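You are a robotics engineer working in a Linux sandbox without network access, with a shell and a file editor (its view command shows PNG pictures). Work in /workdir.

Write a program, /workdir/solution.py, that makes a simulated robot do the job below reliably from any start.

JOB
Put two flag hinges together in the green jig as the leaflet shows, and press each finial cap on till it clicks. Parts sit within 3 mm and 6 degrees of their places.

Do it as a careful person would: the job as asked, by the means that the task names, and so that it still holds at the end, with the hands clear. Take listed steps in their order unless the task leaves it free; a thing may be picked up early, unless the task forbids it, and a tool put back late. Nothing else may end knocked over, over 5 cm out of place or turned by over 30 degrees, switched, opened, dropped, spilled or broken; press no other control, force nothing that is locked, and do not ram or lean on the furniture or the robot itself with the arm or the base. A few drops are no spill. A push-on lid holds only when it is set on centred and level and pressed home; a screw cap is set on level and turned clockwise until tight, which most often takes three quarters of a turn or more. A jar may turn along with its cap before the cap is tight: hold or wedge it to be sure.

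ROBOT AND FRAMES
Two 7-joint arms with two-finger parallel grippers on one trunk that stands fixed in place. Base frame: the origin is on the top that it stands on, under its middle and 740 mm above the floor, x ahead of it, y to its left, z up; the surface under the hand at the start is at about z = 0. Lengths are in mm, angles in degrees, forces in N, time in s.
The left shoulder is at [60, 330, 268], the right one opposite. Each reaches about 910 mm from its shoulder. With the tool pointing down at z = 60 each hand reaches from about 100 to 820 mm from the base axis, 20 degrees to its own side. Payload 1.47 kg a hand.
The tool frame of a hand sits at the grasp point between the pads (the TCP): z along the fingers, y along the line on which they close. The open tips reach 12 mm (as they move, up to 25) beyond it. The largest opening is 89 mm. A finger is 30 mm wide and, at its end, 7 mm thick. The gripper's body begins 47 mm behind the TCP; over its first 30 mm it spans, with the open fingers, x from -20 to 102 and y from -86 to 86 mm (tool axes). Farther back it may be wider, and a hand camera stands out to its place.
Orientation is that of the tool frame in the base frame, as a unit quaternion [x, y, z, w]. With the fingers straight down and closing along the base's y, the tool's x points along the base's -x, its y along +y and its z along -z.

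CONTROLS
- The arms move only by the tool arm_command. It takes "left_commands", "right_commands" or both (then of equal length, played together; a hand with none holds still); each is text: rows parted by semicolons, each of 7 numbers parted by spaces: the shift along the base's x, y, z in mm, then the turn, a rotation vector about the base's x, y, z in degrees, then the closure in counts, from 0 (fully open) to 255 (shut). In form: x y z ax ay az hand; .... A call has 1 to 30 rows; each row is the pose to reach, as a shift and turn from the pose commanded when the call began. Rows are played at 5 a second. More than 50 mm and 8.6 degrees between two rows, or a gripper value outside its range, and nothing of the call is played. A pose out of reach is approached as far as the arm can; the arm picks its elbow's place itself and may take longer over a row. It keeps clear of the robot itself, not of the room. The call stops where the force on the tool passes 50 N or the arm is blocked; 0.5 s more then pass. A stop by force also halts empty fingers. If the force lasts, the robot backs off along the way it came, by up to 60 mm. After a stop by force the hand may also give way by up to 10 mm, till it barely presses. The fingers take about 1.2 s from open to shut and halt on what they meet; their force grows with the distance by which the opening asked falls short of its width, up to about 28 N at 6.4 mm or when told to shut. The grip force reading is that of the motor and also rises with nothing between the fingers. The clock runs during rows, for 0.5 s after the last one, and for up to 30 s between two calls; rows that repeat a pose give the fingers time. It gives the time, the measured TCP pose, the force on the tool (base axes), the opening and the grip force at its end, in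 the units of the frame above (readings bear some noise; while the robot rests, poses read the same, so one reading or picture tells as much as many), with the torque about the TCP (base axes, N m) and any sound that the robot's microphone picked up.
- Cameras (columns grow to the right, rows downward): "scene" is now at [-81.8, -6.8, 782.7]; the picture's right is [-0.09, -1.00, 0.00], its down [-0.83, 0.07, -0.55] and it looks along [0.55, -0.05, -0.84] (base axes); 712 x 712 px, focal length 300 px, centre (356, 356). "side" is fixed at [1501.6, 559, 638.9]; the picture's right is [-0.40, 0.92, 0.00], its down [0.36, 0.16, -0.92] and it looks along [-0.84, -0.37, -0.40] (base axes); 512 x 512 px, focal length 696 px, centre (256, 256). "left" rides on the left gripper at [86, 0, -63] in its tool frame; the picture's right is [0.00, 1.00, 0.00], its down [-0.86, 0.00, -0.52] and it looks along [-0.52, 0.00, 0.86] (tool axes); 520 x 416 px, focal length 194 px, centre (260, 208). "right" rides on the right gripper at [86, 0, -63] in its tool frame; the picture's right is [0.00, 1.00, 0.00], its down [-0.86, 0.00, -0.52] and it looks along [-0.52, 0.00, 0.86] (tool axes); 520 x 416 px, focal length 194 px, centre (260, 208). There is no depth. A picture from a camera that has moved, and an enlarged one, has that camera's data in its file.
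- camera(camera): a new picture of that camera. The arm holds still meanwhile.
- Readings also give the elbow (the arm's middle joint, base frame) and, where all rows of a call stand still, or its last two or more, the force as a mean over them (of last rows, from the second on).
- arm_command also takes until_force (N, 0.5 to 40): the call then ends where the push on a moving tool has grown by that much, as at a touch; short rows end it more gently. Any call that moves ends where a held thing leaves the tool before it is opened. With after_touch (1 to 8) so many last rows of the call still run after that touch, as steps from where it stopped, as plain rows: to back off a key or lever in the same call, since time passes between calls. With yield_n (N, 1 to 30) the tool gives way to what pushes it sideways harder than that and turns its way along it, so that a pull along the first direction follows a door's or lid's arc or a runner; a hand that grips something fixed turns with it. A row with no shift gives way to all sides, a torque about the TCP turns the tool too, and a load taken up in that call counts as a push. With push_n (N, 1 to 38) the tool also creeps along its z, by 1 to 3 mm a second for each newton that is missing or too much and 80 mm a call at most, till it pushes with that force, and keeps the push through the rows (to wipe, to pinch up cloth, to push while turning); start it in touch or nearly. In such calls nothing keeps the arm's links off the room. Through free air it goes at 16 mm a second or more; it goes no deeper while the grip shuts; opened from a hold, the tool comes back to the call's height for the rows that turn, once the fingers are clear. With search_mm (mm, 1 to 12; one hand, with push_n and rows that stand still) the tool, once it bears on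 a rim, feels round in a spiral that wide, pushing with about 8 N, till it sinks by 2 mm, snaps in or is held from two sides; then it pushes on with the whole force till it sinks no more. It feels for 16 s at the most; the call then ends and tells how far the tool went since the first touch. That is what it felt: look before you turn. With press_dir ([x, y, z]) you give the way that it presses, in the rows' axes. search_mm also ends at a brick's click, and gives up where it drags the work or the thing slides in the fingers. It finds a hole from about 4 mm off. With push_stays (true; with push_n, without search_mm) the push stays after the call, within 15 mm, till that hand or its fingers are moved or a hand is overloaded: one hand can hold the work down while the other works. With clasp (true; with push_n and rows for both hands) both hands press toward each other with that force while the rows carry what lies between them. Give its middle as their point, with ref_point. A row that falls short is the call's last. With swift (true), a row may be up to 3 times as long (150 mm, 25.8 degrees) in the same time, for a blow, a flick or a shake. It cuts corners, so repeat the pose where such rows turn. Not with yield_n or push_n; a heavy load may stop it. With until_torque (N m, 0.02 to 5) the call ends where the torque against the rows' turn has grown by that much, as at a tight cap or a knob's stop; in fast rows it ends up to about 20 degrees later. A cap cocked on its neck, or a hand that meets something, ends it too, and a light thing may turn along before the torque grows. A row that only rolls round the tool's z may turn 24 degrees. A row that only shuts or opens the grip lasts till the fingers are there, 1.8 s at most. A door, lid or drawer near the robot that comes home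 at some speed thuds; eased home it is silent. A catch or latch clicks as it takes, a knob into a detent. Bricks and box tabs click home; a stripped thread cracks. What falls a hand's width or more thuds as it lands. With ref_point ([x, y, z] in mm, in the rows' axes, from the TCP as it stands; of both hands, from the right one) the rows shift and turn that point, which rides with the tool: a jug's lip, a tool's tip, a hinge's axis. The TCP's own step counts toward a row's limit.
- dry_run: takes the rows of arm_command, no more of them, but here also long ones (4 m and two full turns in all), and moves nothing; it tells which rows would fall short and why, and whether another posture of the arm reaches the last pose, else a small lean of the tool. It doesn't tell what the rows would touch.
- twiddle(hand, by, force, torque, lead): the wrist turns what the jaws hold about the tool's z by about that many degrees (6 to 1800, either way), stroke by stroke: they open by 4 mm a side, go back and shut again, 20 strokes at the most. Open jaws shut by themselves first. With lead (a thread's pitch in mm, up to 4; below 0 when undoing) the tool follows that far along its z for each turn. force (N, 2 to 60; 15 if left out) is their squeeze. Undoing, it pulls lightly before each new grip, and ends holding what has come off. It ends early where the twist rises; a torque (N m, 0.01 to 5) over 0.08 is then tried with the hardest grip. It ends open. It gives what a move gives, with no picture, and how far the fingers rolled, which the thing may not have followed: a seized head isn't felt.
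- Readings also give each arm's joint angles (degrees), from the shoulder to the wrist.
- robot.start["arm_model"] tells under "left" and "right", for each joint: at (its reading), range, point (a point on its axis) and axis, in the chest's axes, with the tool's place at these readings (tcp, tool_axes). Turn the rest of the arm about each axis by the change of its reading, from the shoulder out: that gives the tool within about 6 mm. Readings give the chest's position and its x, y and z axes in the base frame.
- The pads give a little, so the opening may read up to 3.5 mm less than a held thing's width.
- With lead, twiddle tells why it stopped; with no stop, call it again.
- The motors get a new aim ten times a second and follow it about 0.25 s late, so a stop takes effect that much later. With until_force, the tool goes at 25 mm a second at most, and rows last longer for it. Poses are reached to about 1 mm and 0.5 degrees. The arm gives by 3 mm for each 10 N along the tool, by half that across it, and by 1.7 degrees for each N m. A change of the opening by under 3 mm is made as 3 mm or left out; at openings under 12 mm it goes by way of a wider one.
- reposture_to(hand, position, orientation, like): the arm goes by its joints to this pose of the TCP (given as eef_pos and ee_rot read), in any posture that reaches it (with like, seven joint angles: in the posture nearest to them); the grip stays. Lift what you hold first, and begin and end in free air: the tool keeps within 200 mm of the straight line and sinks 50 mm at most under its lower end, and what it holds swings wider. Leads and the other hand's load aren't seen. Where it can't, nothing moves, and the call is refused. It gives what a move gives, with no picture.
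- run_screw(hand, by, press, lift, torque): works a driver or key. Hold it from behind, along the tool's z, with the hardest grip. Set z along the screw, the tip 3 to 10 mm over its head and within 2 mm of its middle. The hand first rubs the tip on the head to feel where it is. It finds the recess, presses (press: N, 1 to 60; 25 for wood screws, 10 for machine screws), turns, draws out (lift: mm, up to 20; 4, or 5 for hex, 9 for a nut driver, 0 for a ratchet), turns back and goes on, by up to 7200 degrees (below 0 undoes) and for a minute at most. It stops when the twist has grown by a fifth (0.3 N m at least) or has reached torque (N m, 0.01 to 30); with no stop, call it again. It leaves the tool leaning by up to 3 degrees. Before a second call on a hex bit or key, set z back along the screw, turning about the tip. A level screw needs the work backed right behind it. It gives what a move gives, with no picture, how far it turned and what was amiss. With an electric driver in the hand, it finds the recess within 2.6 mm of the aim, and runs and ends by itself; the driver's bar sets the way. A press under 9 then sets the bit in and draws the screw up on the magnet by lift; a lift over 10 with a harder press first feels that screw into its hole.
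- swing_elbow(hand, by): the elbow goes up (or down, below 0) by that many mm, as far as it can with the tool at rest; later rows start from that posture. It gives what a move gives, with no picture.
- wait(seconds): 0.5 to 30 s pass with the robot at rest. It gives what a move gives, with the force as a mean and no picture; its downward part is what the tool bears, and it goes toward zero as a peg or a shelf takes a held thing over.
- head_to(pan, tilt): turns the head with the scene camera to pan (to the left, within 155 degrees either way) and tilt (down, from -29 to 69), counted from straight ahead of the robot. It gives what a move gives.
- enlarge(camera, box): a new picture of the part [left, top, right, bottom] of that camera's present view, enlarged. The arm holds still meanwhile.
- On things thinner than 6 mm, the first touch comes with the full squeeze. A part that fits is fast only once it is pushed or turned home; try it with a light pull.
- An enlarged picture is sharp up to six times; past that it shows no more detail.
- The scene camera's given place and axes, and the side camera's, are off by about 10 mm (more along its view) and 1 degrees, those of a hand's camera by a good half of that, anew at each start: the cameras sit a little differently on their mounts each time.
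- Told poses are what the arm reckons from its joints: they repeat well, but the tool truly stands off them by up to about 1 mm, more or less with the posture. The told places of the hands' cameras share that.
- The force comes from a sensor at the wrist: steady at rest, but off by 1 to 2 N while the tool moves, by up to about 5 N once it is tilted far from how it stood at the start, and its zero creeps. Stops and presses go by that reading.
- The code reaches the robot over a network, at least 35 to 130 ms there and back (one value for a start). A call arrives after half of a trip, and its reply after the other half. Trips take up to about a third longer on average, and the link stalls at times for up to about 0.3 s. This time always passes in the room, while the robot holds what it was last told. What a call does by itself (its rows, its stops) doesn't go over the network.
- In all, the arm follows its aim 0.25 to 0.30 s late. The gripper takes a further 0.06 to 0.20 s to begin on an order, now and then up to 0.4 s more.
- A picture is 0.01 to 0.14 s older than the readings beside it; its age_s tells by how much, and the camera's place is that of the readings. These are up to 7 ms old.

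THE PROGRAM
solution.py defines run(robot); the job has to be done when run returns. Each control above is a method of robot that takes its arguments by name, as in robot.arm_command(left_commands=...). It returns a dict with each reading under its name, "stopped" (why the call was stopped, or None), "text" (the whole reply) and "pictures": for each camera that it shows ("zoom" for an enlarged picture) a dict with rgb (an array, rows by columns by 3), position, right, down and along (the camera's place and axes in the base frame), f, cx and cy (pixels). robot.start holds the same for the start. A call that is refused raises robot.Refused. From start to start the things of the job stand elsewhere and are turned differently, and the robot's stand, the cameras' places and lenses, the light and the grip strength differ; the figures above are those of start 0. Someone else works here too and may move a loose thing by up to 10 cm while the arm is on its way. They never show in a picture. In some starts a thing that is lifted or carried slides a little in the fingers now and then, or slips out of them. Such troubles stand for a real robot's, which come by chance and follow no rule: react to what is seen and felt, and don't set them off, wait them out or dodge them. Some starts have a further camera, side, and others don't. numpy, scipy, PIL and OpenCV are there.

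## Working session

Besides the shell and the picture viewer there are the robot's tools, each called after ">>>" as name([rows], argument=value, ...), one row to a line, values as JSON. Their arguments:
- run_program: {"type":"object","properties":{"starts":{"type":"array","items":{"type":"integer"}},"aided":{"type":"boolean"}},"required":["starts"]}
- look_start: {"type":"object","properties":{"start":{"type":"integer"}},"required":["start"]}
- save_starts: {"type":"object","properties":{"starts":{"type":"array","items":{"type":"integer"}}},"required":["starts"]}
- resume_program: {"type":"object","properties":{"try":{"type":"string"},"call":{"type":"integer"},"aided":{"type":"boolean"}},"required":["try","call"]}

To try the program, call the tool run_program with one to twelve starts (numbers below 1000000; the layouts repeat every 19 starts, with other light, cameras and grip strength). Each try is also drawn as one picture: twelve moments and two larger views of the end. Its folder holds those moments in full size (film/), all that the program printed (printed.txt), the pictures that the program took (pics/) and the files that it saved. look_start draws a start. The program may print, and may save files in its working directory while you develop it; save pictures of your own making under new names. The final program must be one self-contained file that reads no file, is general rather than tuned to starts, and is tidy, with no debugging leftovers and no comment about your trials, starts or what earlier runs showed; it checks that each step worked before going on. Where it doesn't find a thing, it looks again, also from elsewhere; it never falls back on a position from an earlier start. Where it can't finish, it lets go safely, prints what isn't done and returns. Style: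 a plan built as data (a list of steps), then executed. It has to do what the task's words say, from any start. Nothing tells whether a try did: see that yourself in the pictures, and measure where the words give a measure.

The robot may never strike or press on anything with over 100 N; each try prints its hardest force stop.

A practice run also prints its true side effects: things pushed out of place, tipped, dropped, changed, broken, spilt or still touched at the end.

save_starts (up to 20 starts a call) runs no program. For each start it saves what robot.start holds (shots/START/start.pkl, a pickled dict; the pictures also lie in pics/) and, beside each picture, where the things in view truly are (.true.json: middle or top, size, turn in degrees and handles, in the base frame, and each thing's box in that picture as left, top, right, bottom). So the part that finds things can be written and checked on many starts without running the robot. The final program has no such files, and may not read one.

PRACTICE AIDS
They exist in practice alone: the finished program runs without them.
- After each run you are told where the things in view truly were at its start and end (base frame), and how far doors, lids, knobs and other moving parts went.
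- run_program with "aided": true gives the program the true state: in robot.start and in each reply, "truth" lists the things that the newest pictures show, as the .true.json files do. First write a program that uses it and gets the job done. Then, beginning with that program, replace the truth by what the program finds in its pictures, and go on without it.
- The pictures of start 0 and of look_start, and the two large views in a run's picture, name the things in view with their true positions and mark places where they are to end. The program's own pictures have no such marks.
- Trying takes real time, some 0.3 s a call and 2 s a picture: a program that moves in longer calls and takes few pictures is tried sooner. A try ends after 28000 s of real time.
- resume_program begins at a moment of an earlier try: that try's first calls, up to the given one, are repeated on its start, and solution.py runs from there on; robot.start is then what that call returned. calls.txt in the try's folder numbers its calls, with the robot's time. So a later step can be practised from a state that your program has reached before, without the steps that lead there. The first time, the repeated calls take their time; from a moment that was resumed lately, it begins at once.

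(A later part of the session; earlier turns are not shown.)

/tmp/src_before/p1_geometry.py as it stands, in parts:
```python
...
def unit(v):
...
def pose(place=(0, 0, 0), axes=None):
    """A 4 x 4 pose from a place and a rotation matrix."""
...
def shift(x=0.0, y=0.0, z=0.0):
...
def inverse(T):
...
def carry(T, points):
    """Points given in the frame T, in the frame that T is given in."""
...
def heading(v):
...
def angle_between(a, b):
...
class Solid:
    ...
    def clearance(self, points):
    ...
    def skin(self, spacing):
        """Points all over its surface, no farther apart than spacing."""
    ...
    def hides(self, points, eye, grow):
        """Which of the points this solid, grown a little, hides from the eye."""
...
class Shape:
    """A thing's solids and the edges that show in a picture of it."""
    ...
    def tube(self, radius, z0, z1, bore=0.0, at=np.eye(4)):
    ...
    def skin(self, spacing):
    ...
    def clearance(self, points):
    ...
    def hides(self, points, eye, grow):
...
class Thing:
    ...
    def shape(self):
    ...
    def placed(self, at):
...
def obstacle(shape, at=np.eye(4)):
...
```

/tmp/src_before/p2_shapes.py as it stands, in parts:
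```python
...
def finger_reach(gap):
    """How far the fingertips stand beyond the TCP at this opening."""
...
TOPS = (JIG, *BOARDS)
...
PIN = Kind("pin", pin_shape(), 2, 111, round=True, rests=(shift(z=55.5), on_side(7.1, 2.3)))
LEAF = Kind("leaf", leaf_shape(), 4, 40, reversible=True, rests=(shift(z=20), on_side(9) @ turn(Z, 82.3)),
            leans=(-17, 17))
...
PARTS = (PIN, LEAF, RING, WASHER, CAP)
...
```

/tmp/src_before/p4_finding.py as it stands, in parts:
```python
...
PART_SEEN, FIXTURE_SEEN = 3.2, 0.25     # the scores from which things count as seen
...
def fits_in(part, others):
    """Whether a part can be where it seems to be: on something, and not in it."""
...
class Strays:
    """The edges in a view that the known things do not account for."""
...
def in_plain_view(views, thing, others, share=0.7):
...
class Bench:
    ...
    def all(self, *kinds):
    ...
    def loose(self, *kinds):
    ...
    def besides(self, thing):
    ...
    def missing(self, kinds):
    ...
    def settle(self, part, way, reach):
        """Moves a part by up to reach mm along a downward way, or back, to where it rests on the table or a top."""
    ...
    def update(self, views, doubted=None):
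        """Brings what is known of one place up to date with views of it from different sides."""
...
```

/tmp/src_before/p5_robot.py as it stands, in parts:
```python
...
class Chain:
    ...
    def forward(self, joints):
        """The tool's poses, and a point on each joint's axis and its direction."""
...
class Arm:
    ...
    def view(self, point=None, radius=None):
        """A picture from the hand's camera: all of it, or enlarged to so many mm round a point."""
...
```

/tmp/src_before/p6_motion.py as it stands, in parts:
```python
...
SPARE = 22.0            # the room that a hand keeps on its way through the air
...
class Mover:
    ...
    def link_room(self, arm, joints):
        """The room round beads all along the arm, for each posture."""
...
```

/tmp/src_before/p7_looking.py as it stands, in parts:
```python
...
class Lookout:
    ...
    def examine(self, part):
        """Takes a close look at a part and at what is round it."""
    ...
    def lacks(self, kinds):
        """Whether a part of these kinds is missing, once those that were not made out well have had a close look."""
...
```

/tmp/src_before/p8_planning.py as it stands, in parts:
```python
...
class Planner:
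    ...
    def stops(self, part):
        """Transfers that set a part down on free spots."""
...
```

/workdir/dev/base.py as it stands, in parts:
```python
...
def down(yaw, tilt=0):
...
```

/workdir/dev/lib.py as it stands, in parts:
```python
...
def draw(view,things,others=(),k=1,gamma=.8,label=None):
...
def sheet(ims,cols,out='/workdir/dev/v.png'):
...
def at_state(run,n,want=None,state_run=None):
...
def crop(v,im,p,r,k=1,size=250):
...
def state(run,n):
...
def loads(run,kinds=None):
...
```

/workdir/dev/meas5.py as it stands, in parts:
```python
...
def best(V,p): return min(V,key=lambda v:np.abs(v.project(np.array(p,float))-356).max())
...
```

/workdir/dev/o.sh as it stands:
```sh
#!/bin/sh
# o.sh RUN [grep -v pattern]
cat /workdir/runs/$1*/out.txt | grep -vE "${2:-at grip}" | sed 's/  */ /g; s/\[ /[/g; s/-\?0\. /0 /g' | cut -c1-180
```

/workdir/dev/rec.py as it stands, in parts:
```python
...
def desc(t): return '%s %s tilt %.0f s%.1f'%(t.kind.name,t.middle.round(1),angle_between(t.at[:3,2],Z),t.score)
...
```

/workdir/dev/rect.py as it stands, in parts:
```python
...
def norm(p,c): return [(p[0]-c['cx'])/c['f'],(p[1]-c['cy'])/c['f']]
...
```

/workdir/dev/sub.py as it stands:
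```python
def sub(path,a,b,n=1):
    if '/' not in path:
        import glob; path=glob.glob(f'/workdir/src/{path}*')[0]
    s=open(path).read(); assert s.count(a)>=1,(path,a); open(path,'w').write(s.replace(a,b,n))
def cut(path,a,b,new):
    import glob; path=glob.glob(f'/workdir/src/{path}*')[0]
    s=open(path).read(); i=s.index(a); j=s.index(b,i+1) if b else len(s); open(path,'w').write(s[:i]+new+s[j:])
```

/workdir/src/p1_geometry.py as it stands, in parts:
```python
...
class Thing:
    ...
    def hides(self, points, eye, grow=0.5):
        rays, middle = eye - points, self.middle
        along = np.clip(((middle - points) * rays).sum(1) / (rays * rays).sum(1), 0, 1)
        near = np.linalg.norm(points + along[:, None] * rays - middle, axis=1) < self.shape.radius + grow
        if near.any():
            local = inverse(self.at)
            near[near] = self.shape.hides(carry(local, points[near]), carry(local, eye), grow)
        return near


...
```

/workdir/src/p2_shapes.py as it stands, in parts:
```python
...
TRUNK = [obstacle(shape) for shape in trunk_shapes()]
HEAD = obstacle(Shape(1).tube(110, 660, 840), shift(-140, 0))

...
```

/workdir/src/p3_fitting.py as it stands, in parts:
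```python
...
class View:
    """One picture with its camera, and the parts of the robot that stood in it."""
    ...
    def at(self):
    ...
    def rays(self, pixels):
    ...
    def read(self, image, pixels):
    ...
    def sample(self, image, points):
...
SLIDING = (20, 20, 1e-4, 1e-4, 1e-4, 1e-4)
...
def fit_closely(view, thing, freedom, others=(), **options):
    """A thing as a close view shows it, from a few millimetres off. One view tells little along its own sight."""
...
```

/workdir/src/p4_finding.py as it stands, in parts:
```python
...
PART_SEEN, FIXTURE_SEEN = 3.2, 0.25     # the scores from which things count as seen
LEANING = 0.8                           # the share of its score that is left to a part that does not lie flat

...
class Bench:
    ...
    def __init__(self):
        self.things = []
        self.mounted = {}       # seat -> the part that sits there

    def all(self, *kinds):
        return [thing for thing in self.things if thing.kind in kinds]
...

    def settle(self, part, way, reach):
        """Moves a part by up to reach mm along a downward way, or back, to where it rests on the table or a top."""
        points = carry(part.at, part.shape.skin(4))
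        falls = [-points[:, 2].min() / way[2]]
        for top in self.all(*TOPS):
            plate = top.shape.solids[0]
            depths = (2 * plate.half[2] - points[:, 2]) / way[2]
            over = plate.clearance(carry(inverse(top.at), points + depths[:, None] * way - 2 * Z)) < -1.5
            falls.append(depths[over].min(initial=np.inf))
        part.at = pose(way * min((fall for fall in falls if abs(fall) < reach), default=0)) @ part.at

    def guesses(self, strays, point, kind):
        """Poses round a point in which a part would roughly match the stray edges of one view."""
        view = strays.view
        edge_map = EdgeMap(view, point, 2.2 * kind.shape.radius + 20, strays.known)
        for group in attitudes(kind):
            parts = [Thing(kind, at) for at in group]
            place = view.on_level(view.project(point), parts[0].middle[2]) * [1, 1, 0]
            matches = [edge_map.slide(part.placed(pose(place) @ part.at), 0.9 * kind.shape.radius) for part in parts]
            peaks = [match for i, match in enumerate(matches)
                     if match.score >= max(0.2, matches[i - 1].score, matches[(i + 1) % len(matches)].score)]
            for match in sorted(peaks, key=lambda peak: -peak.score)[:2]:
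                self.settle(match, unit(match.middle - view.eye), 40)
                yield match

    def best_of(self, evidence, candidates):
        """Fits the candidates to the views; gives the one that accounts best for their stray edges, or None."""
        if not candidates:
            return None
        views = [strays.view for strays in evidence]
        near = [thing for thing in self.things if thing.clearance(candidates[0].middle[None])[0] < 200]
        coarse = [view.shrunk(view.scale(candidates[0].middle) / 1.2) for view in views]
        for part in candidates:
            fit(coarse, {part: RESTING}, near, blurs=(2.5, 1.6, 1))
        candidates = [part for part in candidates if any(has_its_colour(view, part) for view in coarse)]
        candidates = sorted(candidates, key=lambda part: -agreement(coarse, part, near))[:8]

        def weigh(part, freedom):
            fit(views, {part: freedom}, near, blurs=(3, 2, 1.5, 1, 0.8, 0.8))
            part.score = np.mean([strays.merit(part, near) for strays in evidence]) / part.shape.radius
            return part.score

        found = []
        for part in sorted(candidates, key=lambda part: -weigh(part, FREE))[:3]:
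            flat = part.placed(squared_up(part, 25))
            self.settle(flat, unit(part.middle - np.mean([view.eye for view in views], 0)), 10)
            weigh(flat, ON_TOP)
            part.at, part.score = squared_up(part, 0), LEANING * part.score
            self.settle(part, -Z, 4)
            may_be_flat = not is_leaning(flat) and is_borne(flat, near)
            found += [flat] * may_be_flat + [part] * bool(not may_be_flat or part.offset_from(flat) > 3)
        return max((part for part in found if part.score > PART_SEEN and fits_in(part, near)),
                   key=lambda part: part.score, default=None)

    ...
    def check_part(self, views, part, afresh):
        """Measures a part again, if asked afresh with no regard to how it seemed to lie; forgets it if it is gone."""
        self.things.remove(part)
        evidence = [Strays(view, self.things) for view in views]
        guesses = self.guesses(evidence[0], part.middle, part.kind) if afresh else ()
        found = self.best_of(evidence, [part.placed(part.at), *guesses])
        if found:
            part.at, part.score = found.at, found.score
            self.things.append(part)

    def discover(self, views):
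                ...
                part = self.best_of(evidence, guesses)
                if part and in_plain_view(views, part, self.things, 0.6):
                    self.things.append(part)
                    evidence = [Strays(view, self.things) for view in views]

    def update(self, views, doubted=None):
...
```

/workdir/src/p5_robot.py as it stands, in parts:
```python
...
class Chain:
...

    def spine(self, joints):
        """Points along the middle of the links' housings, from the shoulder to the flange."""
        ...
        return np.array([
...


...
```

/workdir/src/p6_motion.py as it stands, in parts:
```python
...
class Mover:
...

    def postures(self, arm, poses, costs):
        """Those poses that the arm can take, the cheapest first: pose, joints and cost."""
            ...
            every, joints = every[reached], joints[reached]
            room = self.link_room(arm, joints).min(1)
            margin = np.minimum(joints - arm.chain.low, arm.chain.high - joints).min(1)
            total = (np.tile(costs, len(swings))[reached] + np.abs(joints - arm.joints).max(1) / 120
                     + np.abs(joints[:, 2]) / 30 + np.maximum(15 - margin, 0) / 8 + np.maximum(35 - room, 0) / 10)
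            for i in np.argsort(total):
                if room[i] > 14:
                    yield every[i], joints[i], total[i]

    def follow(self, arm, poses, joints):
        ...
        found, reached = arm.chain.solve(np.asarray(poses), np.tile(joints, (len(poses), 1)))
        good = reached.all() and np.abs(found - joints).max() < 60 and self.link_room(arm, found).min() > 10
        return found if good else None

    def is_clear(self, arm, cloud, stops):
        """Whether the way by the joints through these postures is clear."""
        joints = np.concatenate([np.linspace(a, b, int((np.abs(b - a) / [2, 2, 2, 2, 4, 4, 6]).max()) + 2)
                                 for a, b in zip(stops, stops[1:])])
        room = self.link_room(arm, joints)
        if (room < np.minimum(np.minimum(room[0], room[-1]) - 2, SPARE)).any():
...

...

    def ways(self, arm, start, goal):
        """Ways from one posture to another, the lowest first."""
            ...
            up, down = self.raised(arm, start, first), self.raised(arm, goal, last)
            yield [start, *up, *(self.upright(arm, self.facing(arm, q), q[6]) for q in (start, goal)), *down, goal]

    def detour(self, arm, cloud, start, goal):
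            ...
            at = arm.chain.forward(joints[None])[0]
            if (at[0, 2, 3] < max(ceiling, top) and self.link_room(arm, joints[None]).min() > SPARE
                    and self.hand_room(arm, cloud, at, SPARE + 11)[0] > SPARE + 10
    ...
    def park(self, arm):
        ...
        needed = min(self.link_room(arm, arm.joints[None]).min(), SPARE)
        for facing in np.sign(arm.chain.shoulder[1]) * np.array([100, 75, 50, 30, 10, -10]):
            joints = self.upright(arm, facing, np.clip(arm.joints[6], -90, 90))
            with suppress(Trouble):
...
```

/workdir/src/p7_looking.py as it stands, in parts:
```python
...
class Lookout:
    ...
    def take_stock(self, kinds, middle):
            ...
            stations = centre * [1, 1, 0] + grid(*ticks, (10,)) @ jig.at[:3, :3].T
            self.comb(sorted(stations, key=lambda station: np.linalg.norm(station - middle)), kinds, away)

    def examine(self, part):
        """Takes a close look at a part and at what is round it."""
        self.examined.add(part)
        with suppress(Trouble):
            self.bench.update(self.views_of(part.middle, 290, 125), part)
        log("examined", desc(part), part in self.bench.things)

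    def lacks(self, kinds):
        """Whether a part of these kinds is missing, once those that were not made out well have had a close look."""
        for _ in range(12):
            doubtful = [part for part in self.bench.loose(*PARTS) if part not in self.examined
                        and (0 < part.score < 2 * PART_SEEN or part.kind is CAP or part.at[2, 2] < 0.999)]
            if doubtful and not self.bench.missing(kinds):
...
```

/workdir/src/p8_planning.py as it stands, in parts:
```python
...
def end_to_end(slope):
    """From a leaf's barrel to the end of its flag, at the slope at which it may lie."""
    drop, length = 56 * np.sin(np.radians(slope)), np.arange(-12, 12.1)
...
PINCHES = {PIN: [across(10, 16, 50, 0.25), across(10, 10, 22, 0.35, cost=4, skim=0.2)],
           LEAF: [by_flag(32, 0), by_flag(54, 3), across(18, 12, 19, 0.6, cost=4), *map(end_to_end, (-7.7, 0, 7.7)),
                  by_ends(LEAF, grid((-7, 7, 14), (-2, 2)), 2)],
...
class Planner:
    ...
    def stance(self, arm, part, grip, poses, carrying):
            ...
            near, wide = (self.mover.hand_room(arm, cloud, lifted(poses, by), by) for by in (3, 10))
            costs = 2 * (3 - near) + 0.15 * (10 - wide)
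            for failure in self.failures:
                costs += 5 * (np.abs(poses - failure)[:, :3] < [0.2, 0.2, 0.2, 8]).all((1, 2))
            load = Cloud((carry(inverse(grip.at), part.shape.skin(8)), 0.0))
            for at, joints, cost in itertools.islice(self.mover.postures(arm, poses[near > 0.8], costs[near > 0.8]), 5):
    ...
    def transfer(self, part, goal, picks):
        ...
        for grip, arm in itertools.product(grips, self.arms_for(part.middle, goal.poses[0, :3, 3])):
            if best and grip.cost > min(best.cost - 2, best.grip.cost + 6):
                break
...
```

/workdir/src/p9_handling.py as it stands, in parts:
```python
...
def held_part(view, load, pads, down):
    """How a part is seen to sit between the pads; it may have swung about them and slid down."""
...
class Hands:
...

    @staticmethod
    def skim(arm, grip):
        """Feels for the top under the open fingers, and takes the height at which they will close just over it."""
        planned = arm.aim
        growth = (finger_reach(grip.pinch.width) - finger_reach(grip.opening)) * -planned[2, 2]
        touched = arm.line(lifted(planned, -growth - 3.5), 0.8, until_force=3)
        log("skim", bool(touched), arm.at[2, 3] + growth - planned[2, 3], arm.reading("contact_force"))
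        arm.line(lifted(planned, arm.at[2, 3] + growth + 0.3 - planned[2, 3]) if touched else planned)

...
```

```bash
cd /workdir; python3 - <<'E'
exec(open('dev/sub.py').read())
sub('p8','(-7.7, 0, 7.7)','(-5, 0, 5)')
sub('p8','''to the end of its flag, at the slope at which it may lie."""''','''to the end of its flag, at a slope that keeps the finger at the flag the lower one."""''')
sub('p9','growth + 0.3 - planned','growth - 0.3 - planned')
sub('p9','at which they will close just over it.','at which they will just graze it as they close.')
sub('p4','''    def settle(self, part, way, reach):
        """Moves a part by up to reach mm along a downward way, or back, to where it rests on the table or a top."""''','''    def settle(self, part, way, on, back):
        """Moves a part by up to so many mm on along a downward way, or back, to rest on the table or a top."""''')
sub('p4','if abs(fall) < reach)','if -back < fall < on)')
sub('p4','unit(match.middle - view.eye), 40)','unit(match.middle - view.eye), 40, 40)')
sub('p4','for view in views], 0)), 10)','for view in views], 0)), 30, 10)')
sub('p4','self.settle(part, -Z, 4)','self.settle(part, -Z, 4, 4)')
E
cat > /tmp/a.py <<'E'
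import sys; sys.path.insert(0,'/workdir/dev')
from lib import *
F,V=at_state('028_start15',308,{322,324,336,338,367,369})
for a,b in ((322,324),(336,338),(367,369)):
    p=min(F.bench.all(LEAF),key=lambda t:np.linalg.norm(t.middle-[350,440,6]))
    vs=[V[a],V[b]]; print([v.eye-p.middle for v in vs],angle_between(*[v.eye-p.middle for v in vs]))
    F.bench.update(vs,p); print([desc(t) for t in F.bench.loose(LEAF)],[t['centre'] for t in V[b].truth if 'leaf' in t['name']])
E
python3 /tmp/a.py; sh dev/o.sh 028_start13 | head -30 | cut -c1-150
```

```text
[array([  0.45,   3.34, 291.75]), array([ 117.7 , -114.22,  241.04])] 34.6303566606527
['leaf [350.5 442.4  14.7] tilt 88 s9.0'] [[403.0, 297.0, 86.0], [352.0, 439.0, 6.0], [307.0, 201.0, 38.0], [436.0, 330.0, 38.0], [466.0, 499.0, 13.0], [591.0, 76.0, 133.0]]
[array([  2.02,  -3.  , 289.77]), array([  4.54, 161.88, 241.27])] 34.454449277920595
['leaf [361.1 421.4  16.2] tilt 85 s8.7'] [[403.0, 297.0, 86.0], [361.0, 421.0, 6.0], [307.0, 201.0, 38.0], [436.0, 330.0, 38.0], [466.0, 499.0, 13.0]]
[array([  0.27,   3.87, 281.32]), array([ 117.12, -112.98,  231.12])] 35.66149688236535
['leaf [375.6 405.1  18.6] tilt 87 s8.9'] [[403.0, 297.0, 86.0], [377.0, 402.0, 6.0], [307.0, 201.0, 38.0], [436.0, 330.0, 38.0], [469.0, 500.0, 13.0], [591.0, 76.0, 133.0]]
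== 0 find the jig and set up the cameras 0.0
REFUSED reposture_to it found no way there; nothing moved
REFUSED reposture_to it found no way there; nothing moved
REFUSED reposture_to it found no way there; nothing moved
REFUSED reposture_to it found no way there; nothing moved
REFUSED reposture_to it found no way there; nothing moved
 30 LINE instead False
== 57 find the parts 101.6
 115 examined cap [105.5 153.1 8.7] tilt 90 s10.4 True
 119 examined cap [340.4 -149.6 8.7] tilt 90 s10.6 True
 123 examined thrust ring [223.2 180.8 21. ] tilt 0 s5.4 True
== 123 make room for the hinges 316.9
jig [226.3 249.6 41. ] tilt 0 s0.6
leaflet [507.4 264.7 132.7] tilt 0 s0.9 | off [1.4 -0.3 -0.3] tilt 0
pin board [140.8 -42.4 16.5] tilt 0 s0.6 | off [1.8 -0.4 -0.5] tilt 0
leaf board [104.5 514.1 13. ] tilt 0 s0.4 | off [2.5 -0.9 0 ] tilt 0
leaf [309.7 656.3 20 ] tilt 0 s8.4 | off [1.7 0.3 0 ] tilt 0
pin [104.4 27.6 59.5] tilt 0 s0.0 | off [1.4 -1.4 -0.5] tilt 0
pin [105.7 -22.8 59.5] tilt 0 s0.0 | off [1.7 -1.8 -0.5] tilt 0
leaf [132.7 563.3 32. ] tilt 0 s8.0 | off [1.7 -0.7 0 ] tilt 0
leaf [339.9 436.9 20 ] tilt 0 s7.7 | off [1.9 -1.1 0 ] tilt 0
leaf [351.7 496.4 20 ] tilt 0 s8.3 | off [1.7 0.4 0 ] tilt 0
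washer [106.2 -73.3 28. ] tilt 0 s0.0 | off [1.2 -0.3 0 ] tilt 0
washer [107.5 -121.2 28. ] tilt 0 s0.0 | off [1.5 -0.2 0 ] tilt 0
thrust ring [318.8 -63.9 4. ] tilt 0 s9.9 | off [0.8 0.1 0 ] tilt 0
cap [340.4 -149.6 8.7] tilt 90 s10.6 | off [0.4 0.4 -0.3] tilt 91
thrust ring [223.2 180.8 21. ] tilt 0 s5.4 | off [0.2 -0.2 0 ] tilt 1
cap [105.2 153. 8.7] tilt 90 s8.9 | off [0.2 -1. -0.3] tilt 91
 123 transfer right thrust ring [223.2 180.8 21. ] tilt 0 s5.4 w 22 33 hold [0 0 21.3] tilts 0 0 cost 12.0 to [466. -81. 4.] cpu 178
 132 sight [1.1 -0.8 0 ] [0 0 -0.] 0.71
```

```bash
cd /workdir; cat > /tmp/a.py <<'E'
import sys; sys.path.insert(0,'/workdir/dev')
from lib import *
F,V=at_state('028_start15',308,{322,324,336,338,367,369}); ims=[]
for a,b in ((322,324),(336,338)):
    p=min(F.bench.all(LEAF),key=lambda t:np.linalg.norm(t.middle-[350,440,6]))
    vs=[V[a],V[b]]
    F.bench.update(vs,p); print(p.at,p.lowest)
    for v in vs: ims.append(crop(v,draw(v,[p],k=3),p.middle,55,3,400))
sheet(ims,4)
E
python3 /tmp/a.py
```

```text
[[  0.57   0.04  -0.82 337.21]
 [ -0.82   0.01  -0.57 461.77]
 [ -0.01   1.     0.04  15.05]
 [  0.     0.     0.     1.  ]] 5.473001635080156
[[  0.52   0.09  -0.85 348.92]
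 [ -0.85   0.03  -0.52 441.51]
 [ -0.03   1.     0.09  16.77]
 [  0.     0.     0.     1.  ]] 6.102352405229118
```

View /workdir/dev/v.png

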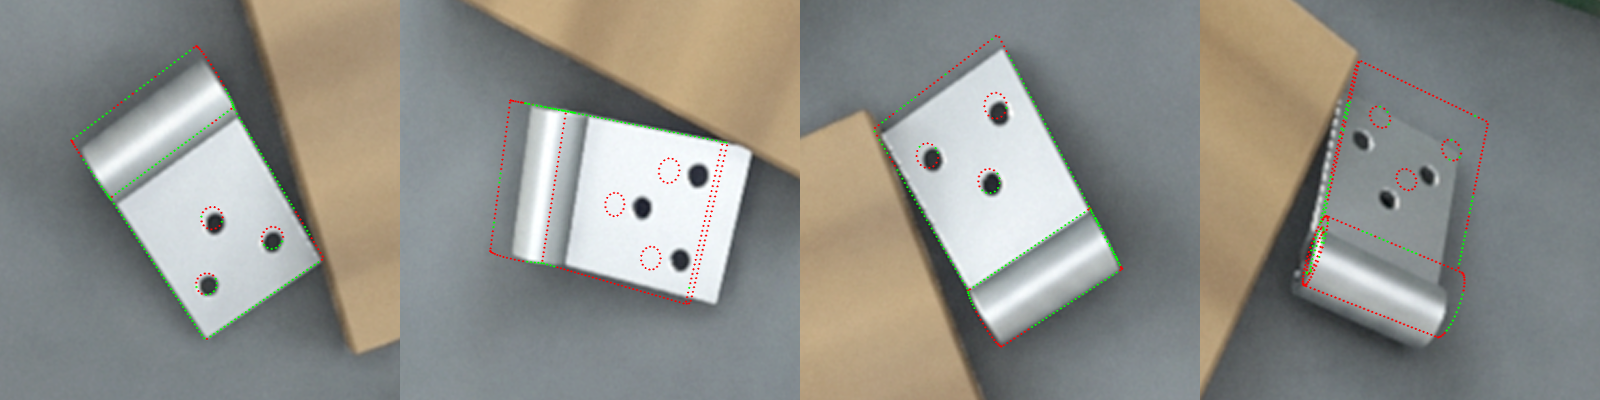

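```bash
cd /workdir; python3 - <<'E'
exec(open('dev/sub.py').read())
cut('p4','    def settle(self','    def guesses','''    def falls(self, part, way):
        """How far a part has to go along a downward way to meet the table, and each top that lies in its way."""
        points = carry(part.at, part.shape.skin(4))
        yield -points[:, 2].min() / way[2]
        for top in self.all(*TOPS):
            plate = top.shape.solids[0]
            depths = (2 * plate.half[2] - points[:, 2]) / way[2]
            over = plate.clearance(carry(inverse(top.at), points + depths[:, None] * way - 2 * Z)) < -1.5
            if over.any():
                yield depths[over].min()

    def settle(self, part, way, on, back):
        """Moves a part by up to so many mm on along a downward way, or back, to rest on the table or a top."""
        part.at = pose(way * min((fall for fall in self.falls(part, way) if -back < fall < on), default=0)) @ part.at

''')
sub('p4','''                self.settle(match, unit(match.middle - view.eye), 40, 40)
                yield match
''','''                sight = unit(match.middle - view.eye)
                resting = [match.placed(pose(fall * sight) @ match.at) for fall in self.falls(match, sight)]
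                yield from (guess for guess in resting if fits_in(guess, self.all(*TOPS)))
''')
E
cat > /tmp/a.py <<'E'
import sys; sys.path.insert(0,'/workdir/dev')
from lib import *
F,V=at_state('028_start15',308,{322,324,336,338,367,369})
for a,b in ((322,324),(336,338),(367,369)):
    p=min(F.bench.all(LEAF),key=lambda t:np.linalg.norm(t.middle-[350,440,6]))
    vs=[V[a],V[b]]
    F.bench.update(vs,p); print([desc(t) for t in F.bench.loose(LEAF)])
E
python3 /tmp/a.py; cat dev/e_parts.sh; cat dev/e_parts.py; sh dev/o.sh 028_start13 | sed -n '31,52p' | cut -c1-150
```

```text
['leaf [351.9 439.9   5.8] tilt 90 s14.2']
['leaf [360.9 421.8   5.8] tilt 90 s12.2']
['leaf [376.4 402.5   5.8] tilt 90 s14.1']
cd /workdir; export OMP_NUM_THREADS=1 OPENBLAS_NUM_THREADS=1; (python3 dev/e_parts.py /tmp/v1.png 4 38 41 43 46 48 & python3 dev/e_parts.py /tmp/v2.png 49 50 51 53 55; wait); python3 -c "
import cv2,numpy as np
cv2.imwrite('dev/v.png',np.vstack([cv2.imread(f'/tmp/v{i}.png') for i in(1,2)]))"
exec(open('/workdir/dev/lib.py').read())
ims=[]; good={}; bad=[]
for s in map(int,sys.argv[2:]):
    b,T,TT=survey_data(s); t0=time.time(); n=0; FX=list(b.things)
    FX+=[Thing(k,pose(x)) for k in(PIN,WASHER) for x in carry(FX[2].at,NESTS[PIN_BOARD,k])]
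    for v in T:
        b.things=list(FX); S=Strays(v,b.things)
        for p in S.crowds():
            px=v.project(p)
            if (np.minimum(px,v.size-px)<35).any() or v.sample(cv2.dilate(v.silhouette(b.all(*PARTS)),np.ones((15,15))),p): continue
            o=[w for w in T if w is not v and w.sees(p+grid((-30,30),(-30,30),(0,)),FX[1:2]).all()]
            if not o: continue
            w=min(o,key=lambda w:abs(angle_between(w.eye-p,v.eye-p)-25))
            EV=[S,Strays(w,b.things)]; r=b.best_of(EV,[g for k in (LEAF,RING,CAP) for g in b.guesses(S,p,k)],b.things); n+=1
            near=min(TT,key=lambda t:np.linalg.norm(v.project(np.array(t['centre']))-px)); dn=np.linalg.norm(v.project(np.array(near['centre']))-px)
            ok=False
            if r:
                t=min([t for t in TT if KN[t['name']] is r.kind],key=lambda t:np.linalg.norm(r.middle-t['centre'])); e=np.linalg.norm(r.middle-t['centre'])
                tilt=angle_between(r.at[:3,2],Z); dt=abs(min(tilt,180-tilt)-min(t['tilt'],180-t['tilt'])); ok=e<5 and dt<15
                m=sum(x.merit(r,b.things) for x in EV)/r.shape.radius/2
                if not ok: print('bad',s,v.n,r.kind.name,'%.2f e%.0f'%(m,e))
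                if ok: good.setdefault(r.kind.name,[]).append((m,e,dt))
                b.things.append(r); S=Strays(v,b.things)
            if (r and not ok) or (dn<18 and not ok):
                im=draw(v,[r] if r else [],k=2); c=(2*px).astype(int); im=np.pad(im,((80,80),(80,80),(0,0)))[c[1]:c[1]+160,c[0]:c[0]+160].copy()
                cv2.putText(im,f'{s}.{v.n} '+(f'{r.kind.name[-4:]} {r.score:.2f}' if r else '-'),(2,12),0,.45,(0,255,255)); ims.append(im)
                if r: cv2.putText(im,f'e{e:.0f} t{dt:.0f}',(2,152),0,.45,(0,255,255))
    print(s,n,'%.1fs'%(time.time()-t0),end='; ')
for k,g in good.items(): g=np.array(g); print(k,len(g),np.percentile(g[:,0],[0,10,25,50]),np.percentile(g[:,1],[50,90]),np.percentile(g[:,2],[50,90]))
sheet(ims[:50],8,sys.argv[1]); print(len(ims))
 134 sight [-0.2 -0.1 0 ] [0 0 -0.] 0.74
 137 skim True -0.23623664785741028 [0.3 0.1 0.4]
 144 load [1. 0 0.5] [0.4 -1.7 0 ] 0.70 gap 22.0
 146 lowered -0.1 of 0
== 148 put the pin of hinge 1 in its place 369.1
 148 transfer right pin [104.4 27.6 59.5] tilt 0 s0.0 w 10 21 hold [12.6 0 37.4] tilts -22 -23 cost 8.0 to [226. 318. 64.] cpu 189
 151 sight [-21.1 -7.6 0 ] [0 0 0.] 0.46
 152 TROUBLE the pin is not seen where it was
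 158 examined pin [104.4 27.6 59.5] tilt 0 s0.0 False
Trying to put the pin of hinge 1 in its place: the pin is not seen where it was.
== 158 put the pin of hinge 1 in its place 392.3
 158 transfer right pin [104.4 26.5 59.5] tilt 0 s0.0 w 10 21 hold [8.5 0 40.3] tilts -15 -15 cost 8.1 to [226. 318. 64.] cpu 195
 161 sight [-19.5 3.9 0 ] [0 0 -0.] 0.75
 162 TROUBLE the pin is not seen where it was
 166 examined pin [104.4 26.5 59.5] tilt 0 s0.0 False
Trying to put the pin of hinge 1 in its place: the pin is not seen where it was.
== 175 put the pin of hinge 1 in its place 441.6
 175 transfer right pin [104.1 28. 59.5] tilt 0 s0.0 w 10 21 hold [12.6 0 37.4] tilts -23 -23 cost 8.5 to [226. 318. 64.] cpu 227
 178 sight [-21.3 -5.7 0 ] [0 0 0.] 0.56
 179 TROUBLE the pin is not seen where it was
 185 examined pin [104.1 28. 59.5] tilt 0 s0.0 False
Trying to put the pin of hinge 1 in its place: the pin is not seen where it was.
```

```bash
cd /workdir; cat > /tmp/a.py <<'E'
import sys; sys.path.insert(0,'/workdir/dev')
from lib import *
F,V=at_state('028_start13',148,{151,161,178,156,158,164,166}); ims=[]
p=min(F.bench.all(PIN),key=lambda t:np.linalg.norm(t.middle-[104,27,60]))
for n in (151,161,178):
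    s=fit_closely(V[n],p,SLIDING,F.bench.besides(p)); print(s.middle-p.middle,s.score); ims.append(draw(V[n],[s],F.bench.besides(p)))
print(sorted(V))
sheet(ims,3)
E
python3 /tmp/a.py; sed -n '153,158p' runs/028_start13/cmds.txt | cut -c1-100
```

```text
[-21.1   -7.57   0.  ] 0.45506736348443333
[-13.56   1.82  -0.  ] 0.6794111038483729
[-22.21  -5.48   0.  ] 0.5293607034112949
[151, 156, 158, 161, 164, 166, 178]
153 386.8 repo r 1   -> [143.9, 38.8, 320.4] F [0.2, 0.1, -0.2] gap 20.9 0.1 dq 0  
154 388.5 repo r 1   -> [68.1, 11.6, 320.3] F [0.4, 0.0, -0.3] gap 20.9 0.2 dq 3  
155 389.4 repo r 1   -> [68.8, 11.3, 284.2] F [0.2, -0.4, -0.5] gap 20.9 0.0 dq 4  
156 enlarge {'camera': 'right', 'box': [153, 38, 373, 214]}
157 392.3 repo r 1   -> [62.0, -34.2, 275.2] F [0.7, -0.1, -0.1] gap 20.9 0.0 dq 3  
158 enlarge {'camera': 'right', 'box': [152, 38, 372, 214]}
```

View /workdir/dev/v.png

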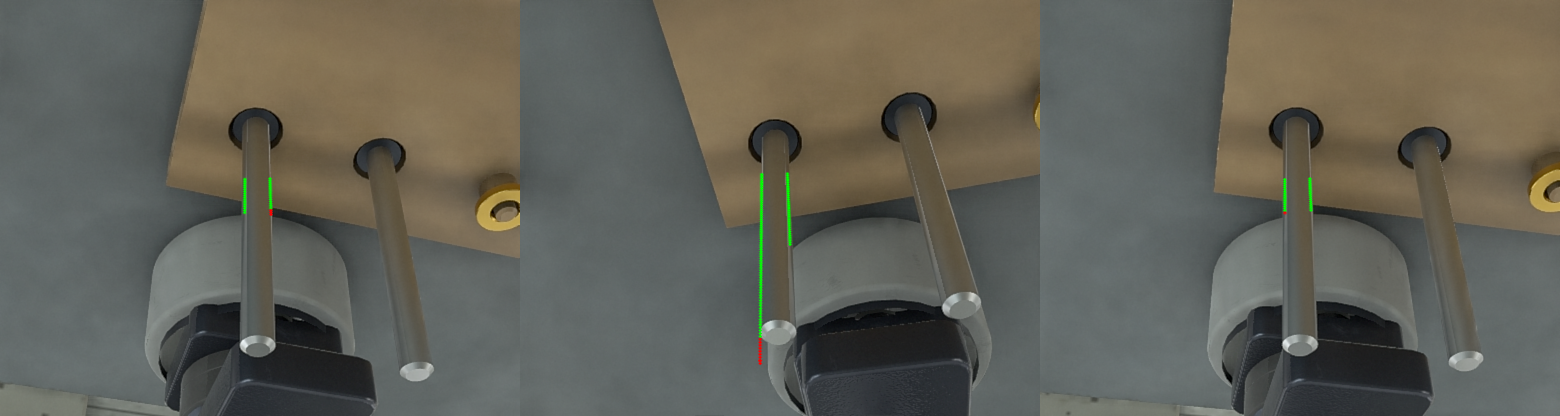

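```bash
cd /workdir; python3 - <<'E'
exec(open('dev/sub.py').read())
sub('p1','''            local = inverse(self.at)
            near[near] = self.shape.hides(carry(local, points[near]), carry(local, eye), grow)''','''            local, before_eye = inverse(self.at), eye - 20 * unit(rays[near])
            near[near] = self.shape.hides(carry(local, points[near]), carry(local, before_eye), grow)''')
E
python3 /tmp/a.py | head -3
cat > dev/e_held.py <<'E'
import sys; sys.path.insert(0,'/workdir/dev')
from lib import *
new=View.sees
def old(self,points,others=()):
    seen=self.sample(self.free,points)
    for other in others: seen[seen]=~other.hides(points[seen],self.eye)
    return seen
R={}
for d in sorted(glob.glob('/workdir/runs/02[678]_*'))[int(sys.argv[1])::2]:
    run=os.path.basename(d)
    if not os.path.exists(d+'/loads.pkl'): continue
    for n,v,t,c,x,tool in loads(run,['leaf','thrust ring','washer','cap']):
        if c is None or np.linalg.norm(c-t.middle)>25: continue
        w=2*abs(v.robot_parts[1].at[1,3]); row=[]
        for f in(old,new):
            View.sees=f; t0=time.time(); s=held_part(v,t,(finger_reach(w)-7)*Z,-tool[2,:3]); tl=angle_between((tool@s.at)[:3,2],Z); tt=x.get('tilt') or 0
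            row+=[np.linalg.norm(s.middle-c),abs(min(tl,180-tl)-min(tt,180-tt)),s.score,time.time()-t0]
        R.setdefault(t.kind.name,[]).append(row)
        if abs(row[0]-row[4])>1.5 or abs(row[1]-row[5])>4: print(run,n,t.kind.name,np.array(row))
for k,r in R.items(): print(k,len(r),np.mean(r,0),np.min(r,0)[[2,6]])
E
export OMP_NUM_THREADS=1; python3 dev/e_held.py 0 & python3 dev/e_held.py 1; wait
```

```text
[-0.61 -0.41 -0.  ] 0.8002881208614773
[-1.21 -0.54 -0.  ] 0.8556709726206296
[-0.93 -0.54 -0.  ] 0.7623656000685473
026_start7 219 leaf [ 1.5  10.36  0.67  0.45  2.02  0.48  0.63  0.07]
cap 20 [1.   0.92 0.68 0.11 1.01 0.92 0.67 0.14] [0.58 0.58]
leaf 45 [1.17 1.07 0.77 0.11 1.21 0.89 0.76 0.14] [0.6  0.62]
thrust ring 18 [0.85 0.3  0.68 0.04 0.84 0.29 0.68 0.05] [0.61 0.61]
washer 14 [0.9  0.86 0.8  0.03 0.91 0.88 0.8  0.04] [0.73 0.72]
026_start8 261 leaf [3.57 0.78 0.8  0.48 0.82 0.1  0.91 0.66]
027_start5 366 leaf [1.21 0.45 0.8  0.05 2.84 0.16 0.85 0.77]
cap 21 [1.31 0.79 0.65 0.15 1.29 0.84 0.65 0.19] [0.55 0.54]
leaf 47 [1.01 0.39 0.78 0.13 1.01 0.38 0.79 0.23] [0.65 0.66]
thrust ring 18 [0.8  0.37 0.69 0.04 0.81 0.4  0.69 0.05] [0.63 0.63]
washer 12 [0.94 0.71 0.82 0.03 0.95 0.74 0.81 0.04] [0.74 0.74]
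```

```bash
cd /workdir; cat dev/e_dry.py | head -30; sh dev/o.sh 028_start18 | grep -E "transfer|TROUBLE|at grip" | tail -14 | cut -c1-160; export OMP_NUM_THREADS=1; python3 dev/e_pin2.py 0 > /tmp/o0 & python3 dev/e_pin2.py 1 > /tmp/o1; wait; cat /tmp/o0 /tmp/o1 | sort | grep -E "t [3-9]\.|t1[0-9]"
```

```text
exec(open('/workdir/dev/lib.py').read())
F=state('028_start17',49); L,R=F.rig.arms
D=[]
for gap,k,P,t,ql in pickle.load(open('/workdir/runs/029_start0/dry.pkl','rb')):
    m=re.search(r'short: row 2 \(row 2: ([^;]*); short by ([\d.]+) mm and ([\d.]+)',t)
    if m and float(m[3])<1:
        T=pose(unit(P[0][:3,3]-P[1][:3,3])*float(m[2]))@P[1]; q,ok=R.chain.solve(T[None],R.chain.seeds(T[None])); D.append((gap,k,m[1],T,q[0],ok[0]))
F.rig.readings['left_joint angles']=ql; at=L.chain.forward(ql[None])[0][0]; F.rig.readings['left_eef_pos']=at[:3,3]; F.rig.readings['left_ee_rot']=Rotation.from_matrix(at[:3,:3]).as_quat()
LB=L.body()
if __name__=='__main__':
  from collections import Counter
  print(Counter((k,w[:40]) for _,k,w,*_ in D))
  for why,obs in (('body',TRUNK),('other arm',LB+TRUNK[3:]),('itself',[F.mover.shoulders[R],TRUNK[2]])):
    for k in range(4):
        rows=[]
        for gap,kk,w,T,q,ok in D:
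            if kk==k and why in w:
                up=shift(z=500); O=[o.placed(up@o.at) for o in obs]
                h=hand_cloud(gap).room((up@T)[None],O,150)[0]
                sp=R.chain.spine(q[None]); b=np.concatenate([sp[:1],*(sp[:-1]+np.diff(sp,axis=0)*j/3 for j in(1,2,3))])[:,0]
                b=b[np.linalg.norm(b-R.chain.shoulder,axis=1)>200] if why=='itself' else b
                l=clearance(b+500*Z,O,200).min()-48
                rows.append((h,l))
        if rows:
            r=np.array(rows); print(why,k,len(r),'hand',np.percentile(r[:,0],[0,25,50,75,95,100]).round(),'min(hand,link-10)',np.percentile(np.minimum(r[:,0],r[:,1]-10),[0,25,50,75,95,100]).round())
 81 transfer right leaf [181.9 322.7 20 ] tilt 0 s7.4 w 3 14 hold [44.1 0 0.1] tilts -37 -38 cost 34.4 to [-69. 188. 20.] cpu 165
 94 TROUBLE the fingers met something on their way to the leaf
 100 transfer right leaf [180.6 322.9 20 ] tilt 0 s10.8 w 3 14 hold [44.1 0 0.1] tilts -37 -38 cost 35.9 to [-69. 188. 20.] cpu 259
 108 TROUBLE the fingers met something on their way to the leaf
 114 transfer right leaf [180.5 323.1 20 ] tilt 0 s10.4 w 3 14 hold [44.1 0 0.1] tilts -37 -38 cost 40.7 to [-69. 188. 20.] cpu 352
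 122 TROUBLE the fingers met something on their way to the leaf
 128 transfer right leaf [180.7 323. 20 ] tilt 0 s10.6 w 3 14 hold [44.1 0 0.1] tilts -37 -38 cost 45.9 to [-69. 188. 20.] cpu 446
 136 TROUBLE the fingers met something on their way to the leaf
 142 transfer right leaf [180.5 323. 20 ] tilt 0 s10.8 w 3 14 hold [44.1 0 0.1] tilts -37 -38 cost 50.8 to [-69. 188. 20.] cpu 539
 150 TROUBLE the fingers met something on their way to the leaf
 155 transfer right leaf [180.5 322.9 20 ] tilt 0 s11.1 w 3 14 hold [44.1 0 0.1] tilts -37 -38 cost 56.0 to [-69. 188. 20.] cpu 632
 163 TROUBLE the fingers met something on their way to the leaf
26  5 188 t 0  -7   2.0   1.0 t 0.1 |  0.3  -2.5 t 4.1 | -1.5  -0.5 t 0.2 |  1.4   0.6 t 3.0
27  6 213 t 3   0  -2.5   0.9 t 0.2 | -1.1  -1.1 t 4.2 | -1.1  -0.9 t 3.8 |  0.8   0.7 t 2.8
27 10 187 t 1  15  -0.8   0.9 t 0.2 | -0.5   1.3 t 0.9 |  3.3  -0.8 t 3.8 | -0.6   0.7 t 1.2
27 11 165 t 3   0  -4.6  -0.8 t 0.3 | -3.0  -2.5 t 4.6 | -1.3  -0.7 t 3.5 | -2.5   0.4 t 5.1
28 17 260 t 1 -52   0.7  -0.2 t 0.2 | -0.5  -1.3 t 5.2 | -0.3  -0.9 t 4.7 |  0.1   0.2 t 1.0
```

```bash
cd /workdir; python3 - <<'E'
exec(open('dev/sub.py').read())
sub('p2','''HEAD = obstacle(''','''KEPT_FREE = [obstacle(Shape(1).tube(88, 0, 50).tube(80, 50, 100).tube(72, 100, 160).tube(76, 160, 334), shift(60, y))
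             for y in (-330, 330)]              # the robot does not let a hand come nearer to the foot of an arm
HEAD = obstacle(''')
sub('p8','''            costs = 2 * (3 - near) + 0.15 * (10 - wide)
            for failure in self.failures:
                costs += 5 * (np.abs(poses - failure)[:, :3] < [0.2, 0.2, 0.2, 8]).all((1, 2))
''','''            failed = sum((np.abs(poses - failure)[:, :3] < [0.2, 0.2, 0.2, 8]).all((1, 2)) for failure in self.failures)
            crowded = np.interp(cloud.room(poses, KEPT_FREE, 0), (-40, -4, -1), (80, 10, 0))
            costs = 2 * (3 - near) + 0.15 * (10 - wide) + 8 * failed ** 2 + crowded
''')
sub('p8','min(best.cost - 2, best.grip.cost + 6)','min(best.cost - 2, max(best.grip.cost + 6, best.cost - 10))')
sub('p6','''    def postures(self''','''    def stop_room(self, arm, joints):
        """The least room round an arm that swings to each posture.

        The robot turns the shoulder as it likes where the upper arm is upright, or the wrist is over the shoulder.
        """
        room = self.link_room(arm, joints).min(1)
        slack = np.interp(np.abs(joints[:, 1:2]), (3, 5, 9), (35, 15, 0)) * [1, 0, -1, 0, 0, 0, 0]
        loose = slack[:, 0] > 0
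        for way in (-1, 1) if loose.any() else ():
            room[loose] = np.minimum(room[loose], self.link_room(arm, (joints + way * slack)[loose]).min(1) + 10)
        return np.minimum(room, np.linalg.norm(arm.chain.to_wrist(joints), axis=1) - 110)

    def postures(self''')
sub('p6','''            room = self.link_room(arm, joints).min(1)
            margin''','''            room, inward = self.stop_room(arm, joints), arm.chain.facing(joints)
            margin''')
sub('p6','''+ np.maximum(35 - room, 0) / 10)
            for i in np.argsort(total):
                if room[i] > 14:''','''+ np.maximum(35 - room, 0) / 10
                     + np.maximum(inward - 85, 0) / 3)
            for i in np.argsort(total):
                if room[i] > 14 and inward[i] < 120:''')
sub('p6','< 60 and self.link_room(arm, found).min() > 10','< 60 and self.stop_room(arm, found).min() > 10')
sub('p6','''is clear."""
        joints = np.conc''','''is clear."""
        if len(stops) > 2 and self.stop_room(arm, np.array(stops[1:-1])).min() < 10:
            return False
        joints = np.conc''')
cut('p6','''    @staticmethod
    def facing''','    def ways','''    @staticmethod
    def upright(facing, roll):
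        """The posture that faces so many degrees inward with the hand high, drawn in and pointing down."""
        return np.array([np.clip(facing, -160, 90), -34, 0, 111, 0, 103, roll])

''')
sub('p6','''            yield [start, *up, *(self.upright(arm, self.facing(arm, q), q[6]) for q in (start, goal)), *down, goal]''','''            over = [self.upright(arm.chain.facing(joints[None])[0], joints[6]) for joints in (start, goal)]
            yield [start, *up, *over, *down, goal]''')
sub('p6','max(ceiling, top) and self.link_room(arm, joints[None]).min() > SPARE','max(ceiling, top) and self.stop_room(arm, joints[None])[0] > SPARE')
sub('p6','''        for facing in np.sign(arm.chain.shoulder[1]) * np.array([100, 75, 50, 30, 10, -10]):
            joints = self.upright(arm, facing,''','''        for facing in (-100, -75, -50, -30, -10, 10):
            joints = self.upright(facing,''')
sub('p5','''    def spine(self''','''    def to_wrist(self, joints):
        """The way from the shoulder to the wrist, seen from above."""
        return (self.forward(joints)[1][:, 5] - self.shoulder)[:, :2]

    def facing(self, joints):
        """By how many degrees the arm points inward."""
        return heading(self.to_wrist(joints).T) * self.axes[0, 2]

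    def spine(self''')
# suspects
sub('p4','''LEANING = 0.8 ''','''PART_SUSPECTED = 1.8                    # the score from which a place is worth a closer look
LEANING = 0.8 ''')
sub('p4','if part.score > PART_SEEN and fits_in','if part.score > PART_SUSPECTED and fits_in')
sub('p4','''        if found:
            part.at''','''        if found and found.score > PART_SEEN:
            part.at''')
sub('p4','''                if part and in_plain_view(views, part, self.things, 0.6):
                    self.things.append(part)
                    evidence = [Strays(view, self.things) for view in views]
''','''                if part and part.score > PART_SEEN and in_plain_view(views, part, self.things, 0.6):
                    self.things.append(part)
                    evidence = [Strays(view, self.things) for view in views]
                elif part:
                    self.suspects.append(part)
''')
sub('p4','''the part that sits there
''','''the part that sits there
        self.suspects = []      # what looked somewhat like a part
''')
sub('p7','''station - middle)), kinds, away)
''','''station - middle)), kinds, away)
            self.follow_up(kinds)

    def follow_up(self, kinds):
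        """Takes a close look at what looked most like the parts that are missing."""
        suspects = sorted(self.bench.suspects, key=lambda part: -part.score - (part.kind in self.bench.missing(kinds)))
        done = []
        for suspect in suspects:
            new = all(np.linalg.norm(suspect.middle - part.middle) > 20 for part in done + self.bench.all(*PARTS))
            if new and len(done) < 4 and self.lacks(kinds):
                self.examine(suspect)
                done.append(suspect)
        self.bench.suspects = []
''')
E
cat dev/e_plan.py; cat > /tmp/a.py <<'E'
import sys; sys.path.insert(0,'/workdir/dev')
from lib import *
F=state('028_start17',49)
for a in F.rig.arms:
    q=F.mover.upright(30,0)[None].astype(float); print(a.chain.axes[0],a.chain.facing(q),np.linalg.norm(a.chain.to_wrist(q)),a.chain.forward(q)[0][0,:3,3])
E
python3 /tmp/a.py
```

```text
exec(open('/workdir/dev/lib.py').read())
def offline(s):
    for d in sorted(glob.glob('/workdir/runs/*_start*'))[::-1]:
        if int(d.split('start')[-1])%19!=s: continue
        for f in glob.glob(d+'/state_*.pkl'):
            if pickle.load(open(f,'rb'))['extra']==2 or '/012_' in f:
                F=Fitter(Fake(pickle.load(open(d+'/rec.pkl','rb')))); load_state(F,f)
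                for a in F.rig.arms:
                    q=F.mover.upright(a,np.sign(a.chain.shoulder[1])*100,0); at=a.chain.forward(q[None])[0][0]
                    F.rig.readings.update({a.side+'_joint angles':q,a.side+'_eef_pos':at[:3,3],a.side+'_ee_rot':Rotation.from_matrix(at[:3,:3]).as_quat()}); F.mover.parked[a]=a.body()
                return F
def pretend(F):
    def carry_out(t,seat=None):
        print(f'{t.arm.side[0]}:{t.part.kind.name[-4:]}{"" if t.goal.depth else "*%g"%t.grip.pinch.width}/{t.cost:.0f}',end=' ',flush=True); t.part.at=t.end; t.part.at=squared_up(t.part,1)
        if t.goal.depth: F.bench.mounted[seat]=t.part
    F.carry_out=carry_out
if __name__=='__main__':
  for s in map(int,sys.argv[1:]):
    F=offline(s); pretend(F); print(s,end=': '); t0=time.time()
    try:
        F.make_room()
        for seat in SEATS: F.mount(seat)
    except Trouble as e: print('FAIL',e,end=' ')
    print('%.0fs'%(time.time()-t0))
[ 0.  0. -1.] [29.96] 195.95132147669895 [295.47 194.2  446.14]
[0. 0. 1.] [30.01] 195.89503858471787 [ 295.56 -193.85  446.11]
```

```bash
cd /workdir; sed -i 's/F.mover.upright(a,np.sign(a.chain.shoulder\[1\])\*100,0)/F.mover.upright(-100.,0)/' dev/e_plan.py; export OMP_NUM_THREADS=1 OPENBLAS_NUM_THREADS=1; python3 dev/e_plan.py 18 12 0 1 2 3 4 5 7 9 > /tmp/o0 2>&1 & python3 dev/e_plan.py 17 6 15 13 8 10 11 14 16 > /tmp/o1 2>&1; wait; cat /tmp/o0 /tmp/o1
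```

```text
18: r:leaf*3/89 r:pin/9 r:pin/5 l:leaf/22 l:leaf/11 r:ring/12 r:ring/8 r:leaf/15 l:leaf*3/34 r:leaf/15 r:sher/12 r:sher/7 r:cap/19 r:cap*18/37 r:cap/30 209s
Traceback (most recent call last):
  File "/workdir/dev/e_plan.py", line 19, in <module>
    F=offline(s); pretend(F); print(s,end=': '); t0=time.time()
                  ~~~~~~~^^^
  File "/workdir/dev/e_plan.py", line 16, in pretend
    F.carry_out=carry_out
    ^^^^^^^^^^^
AttributeError: 'NoneType' object has no attribute 'carry_out' and no __dict__ for setting new attributes
Traceback (most recent call last):
  File "/workdir/dev/e_plan.py", line 19, in <module>
    F=offline(s); pretend(F); print(s,end=': '); t0=time.time()
                  ~~~~~~~^^^
  File "/workdir/dev/e_plan.py", line 16, in pretend
    F.carry_out=carry_out
    ^^^^^^^^^^^
AttributeError: 'NoneType' object has no attribute 'carry_out' and no __dict__ for setting new attributes
```

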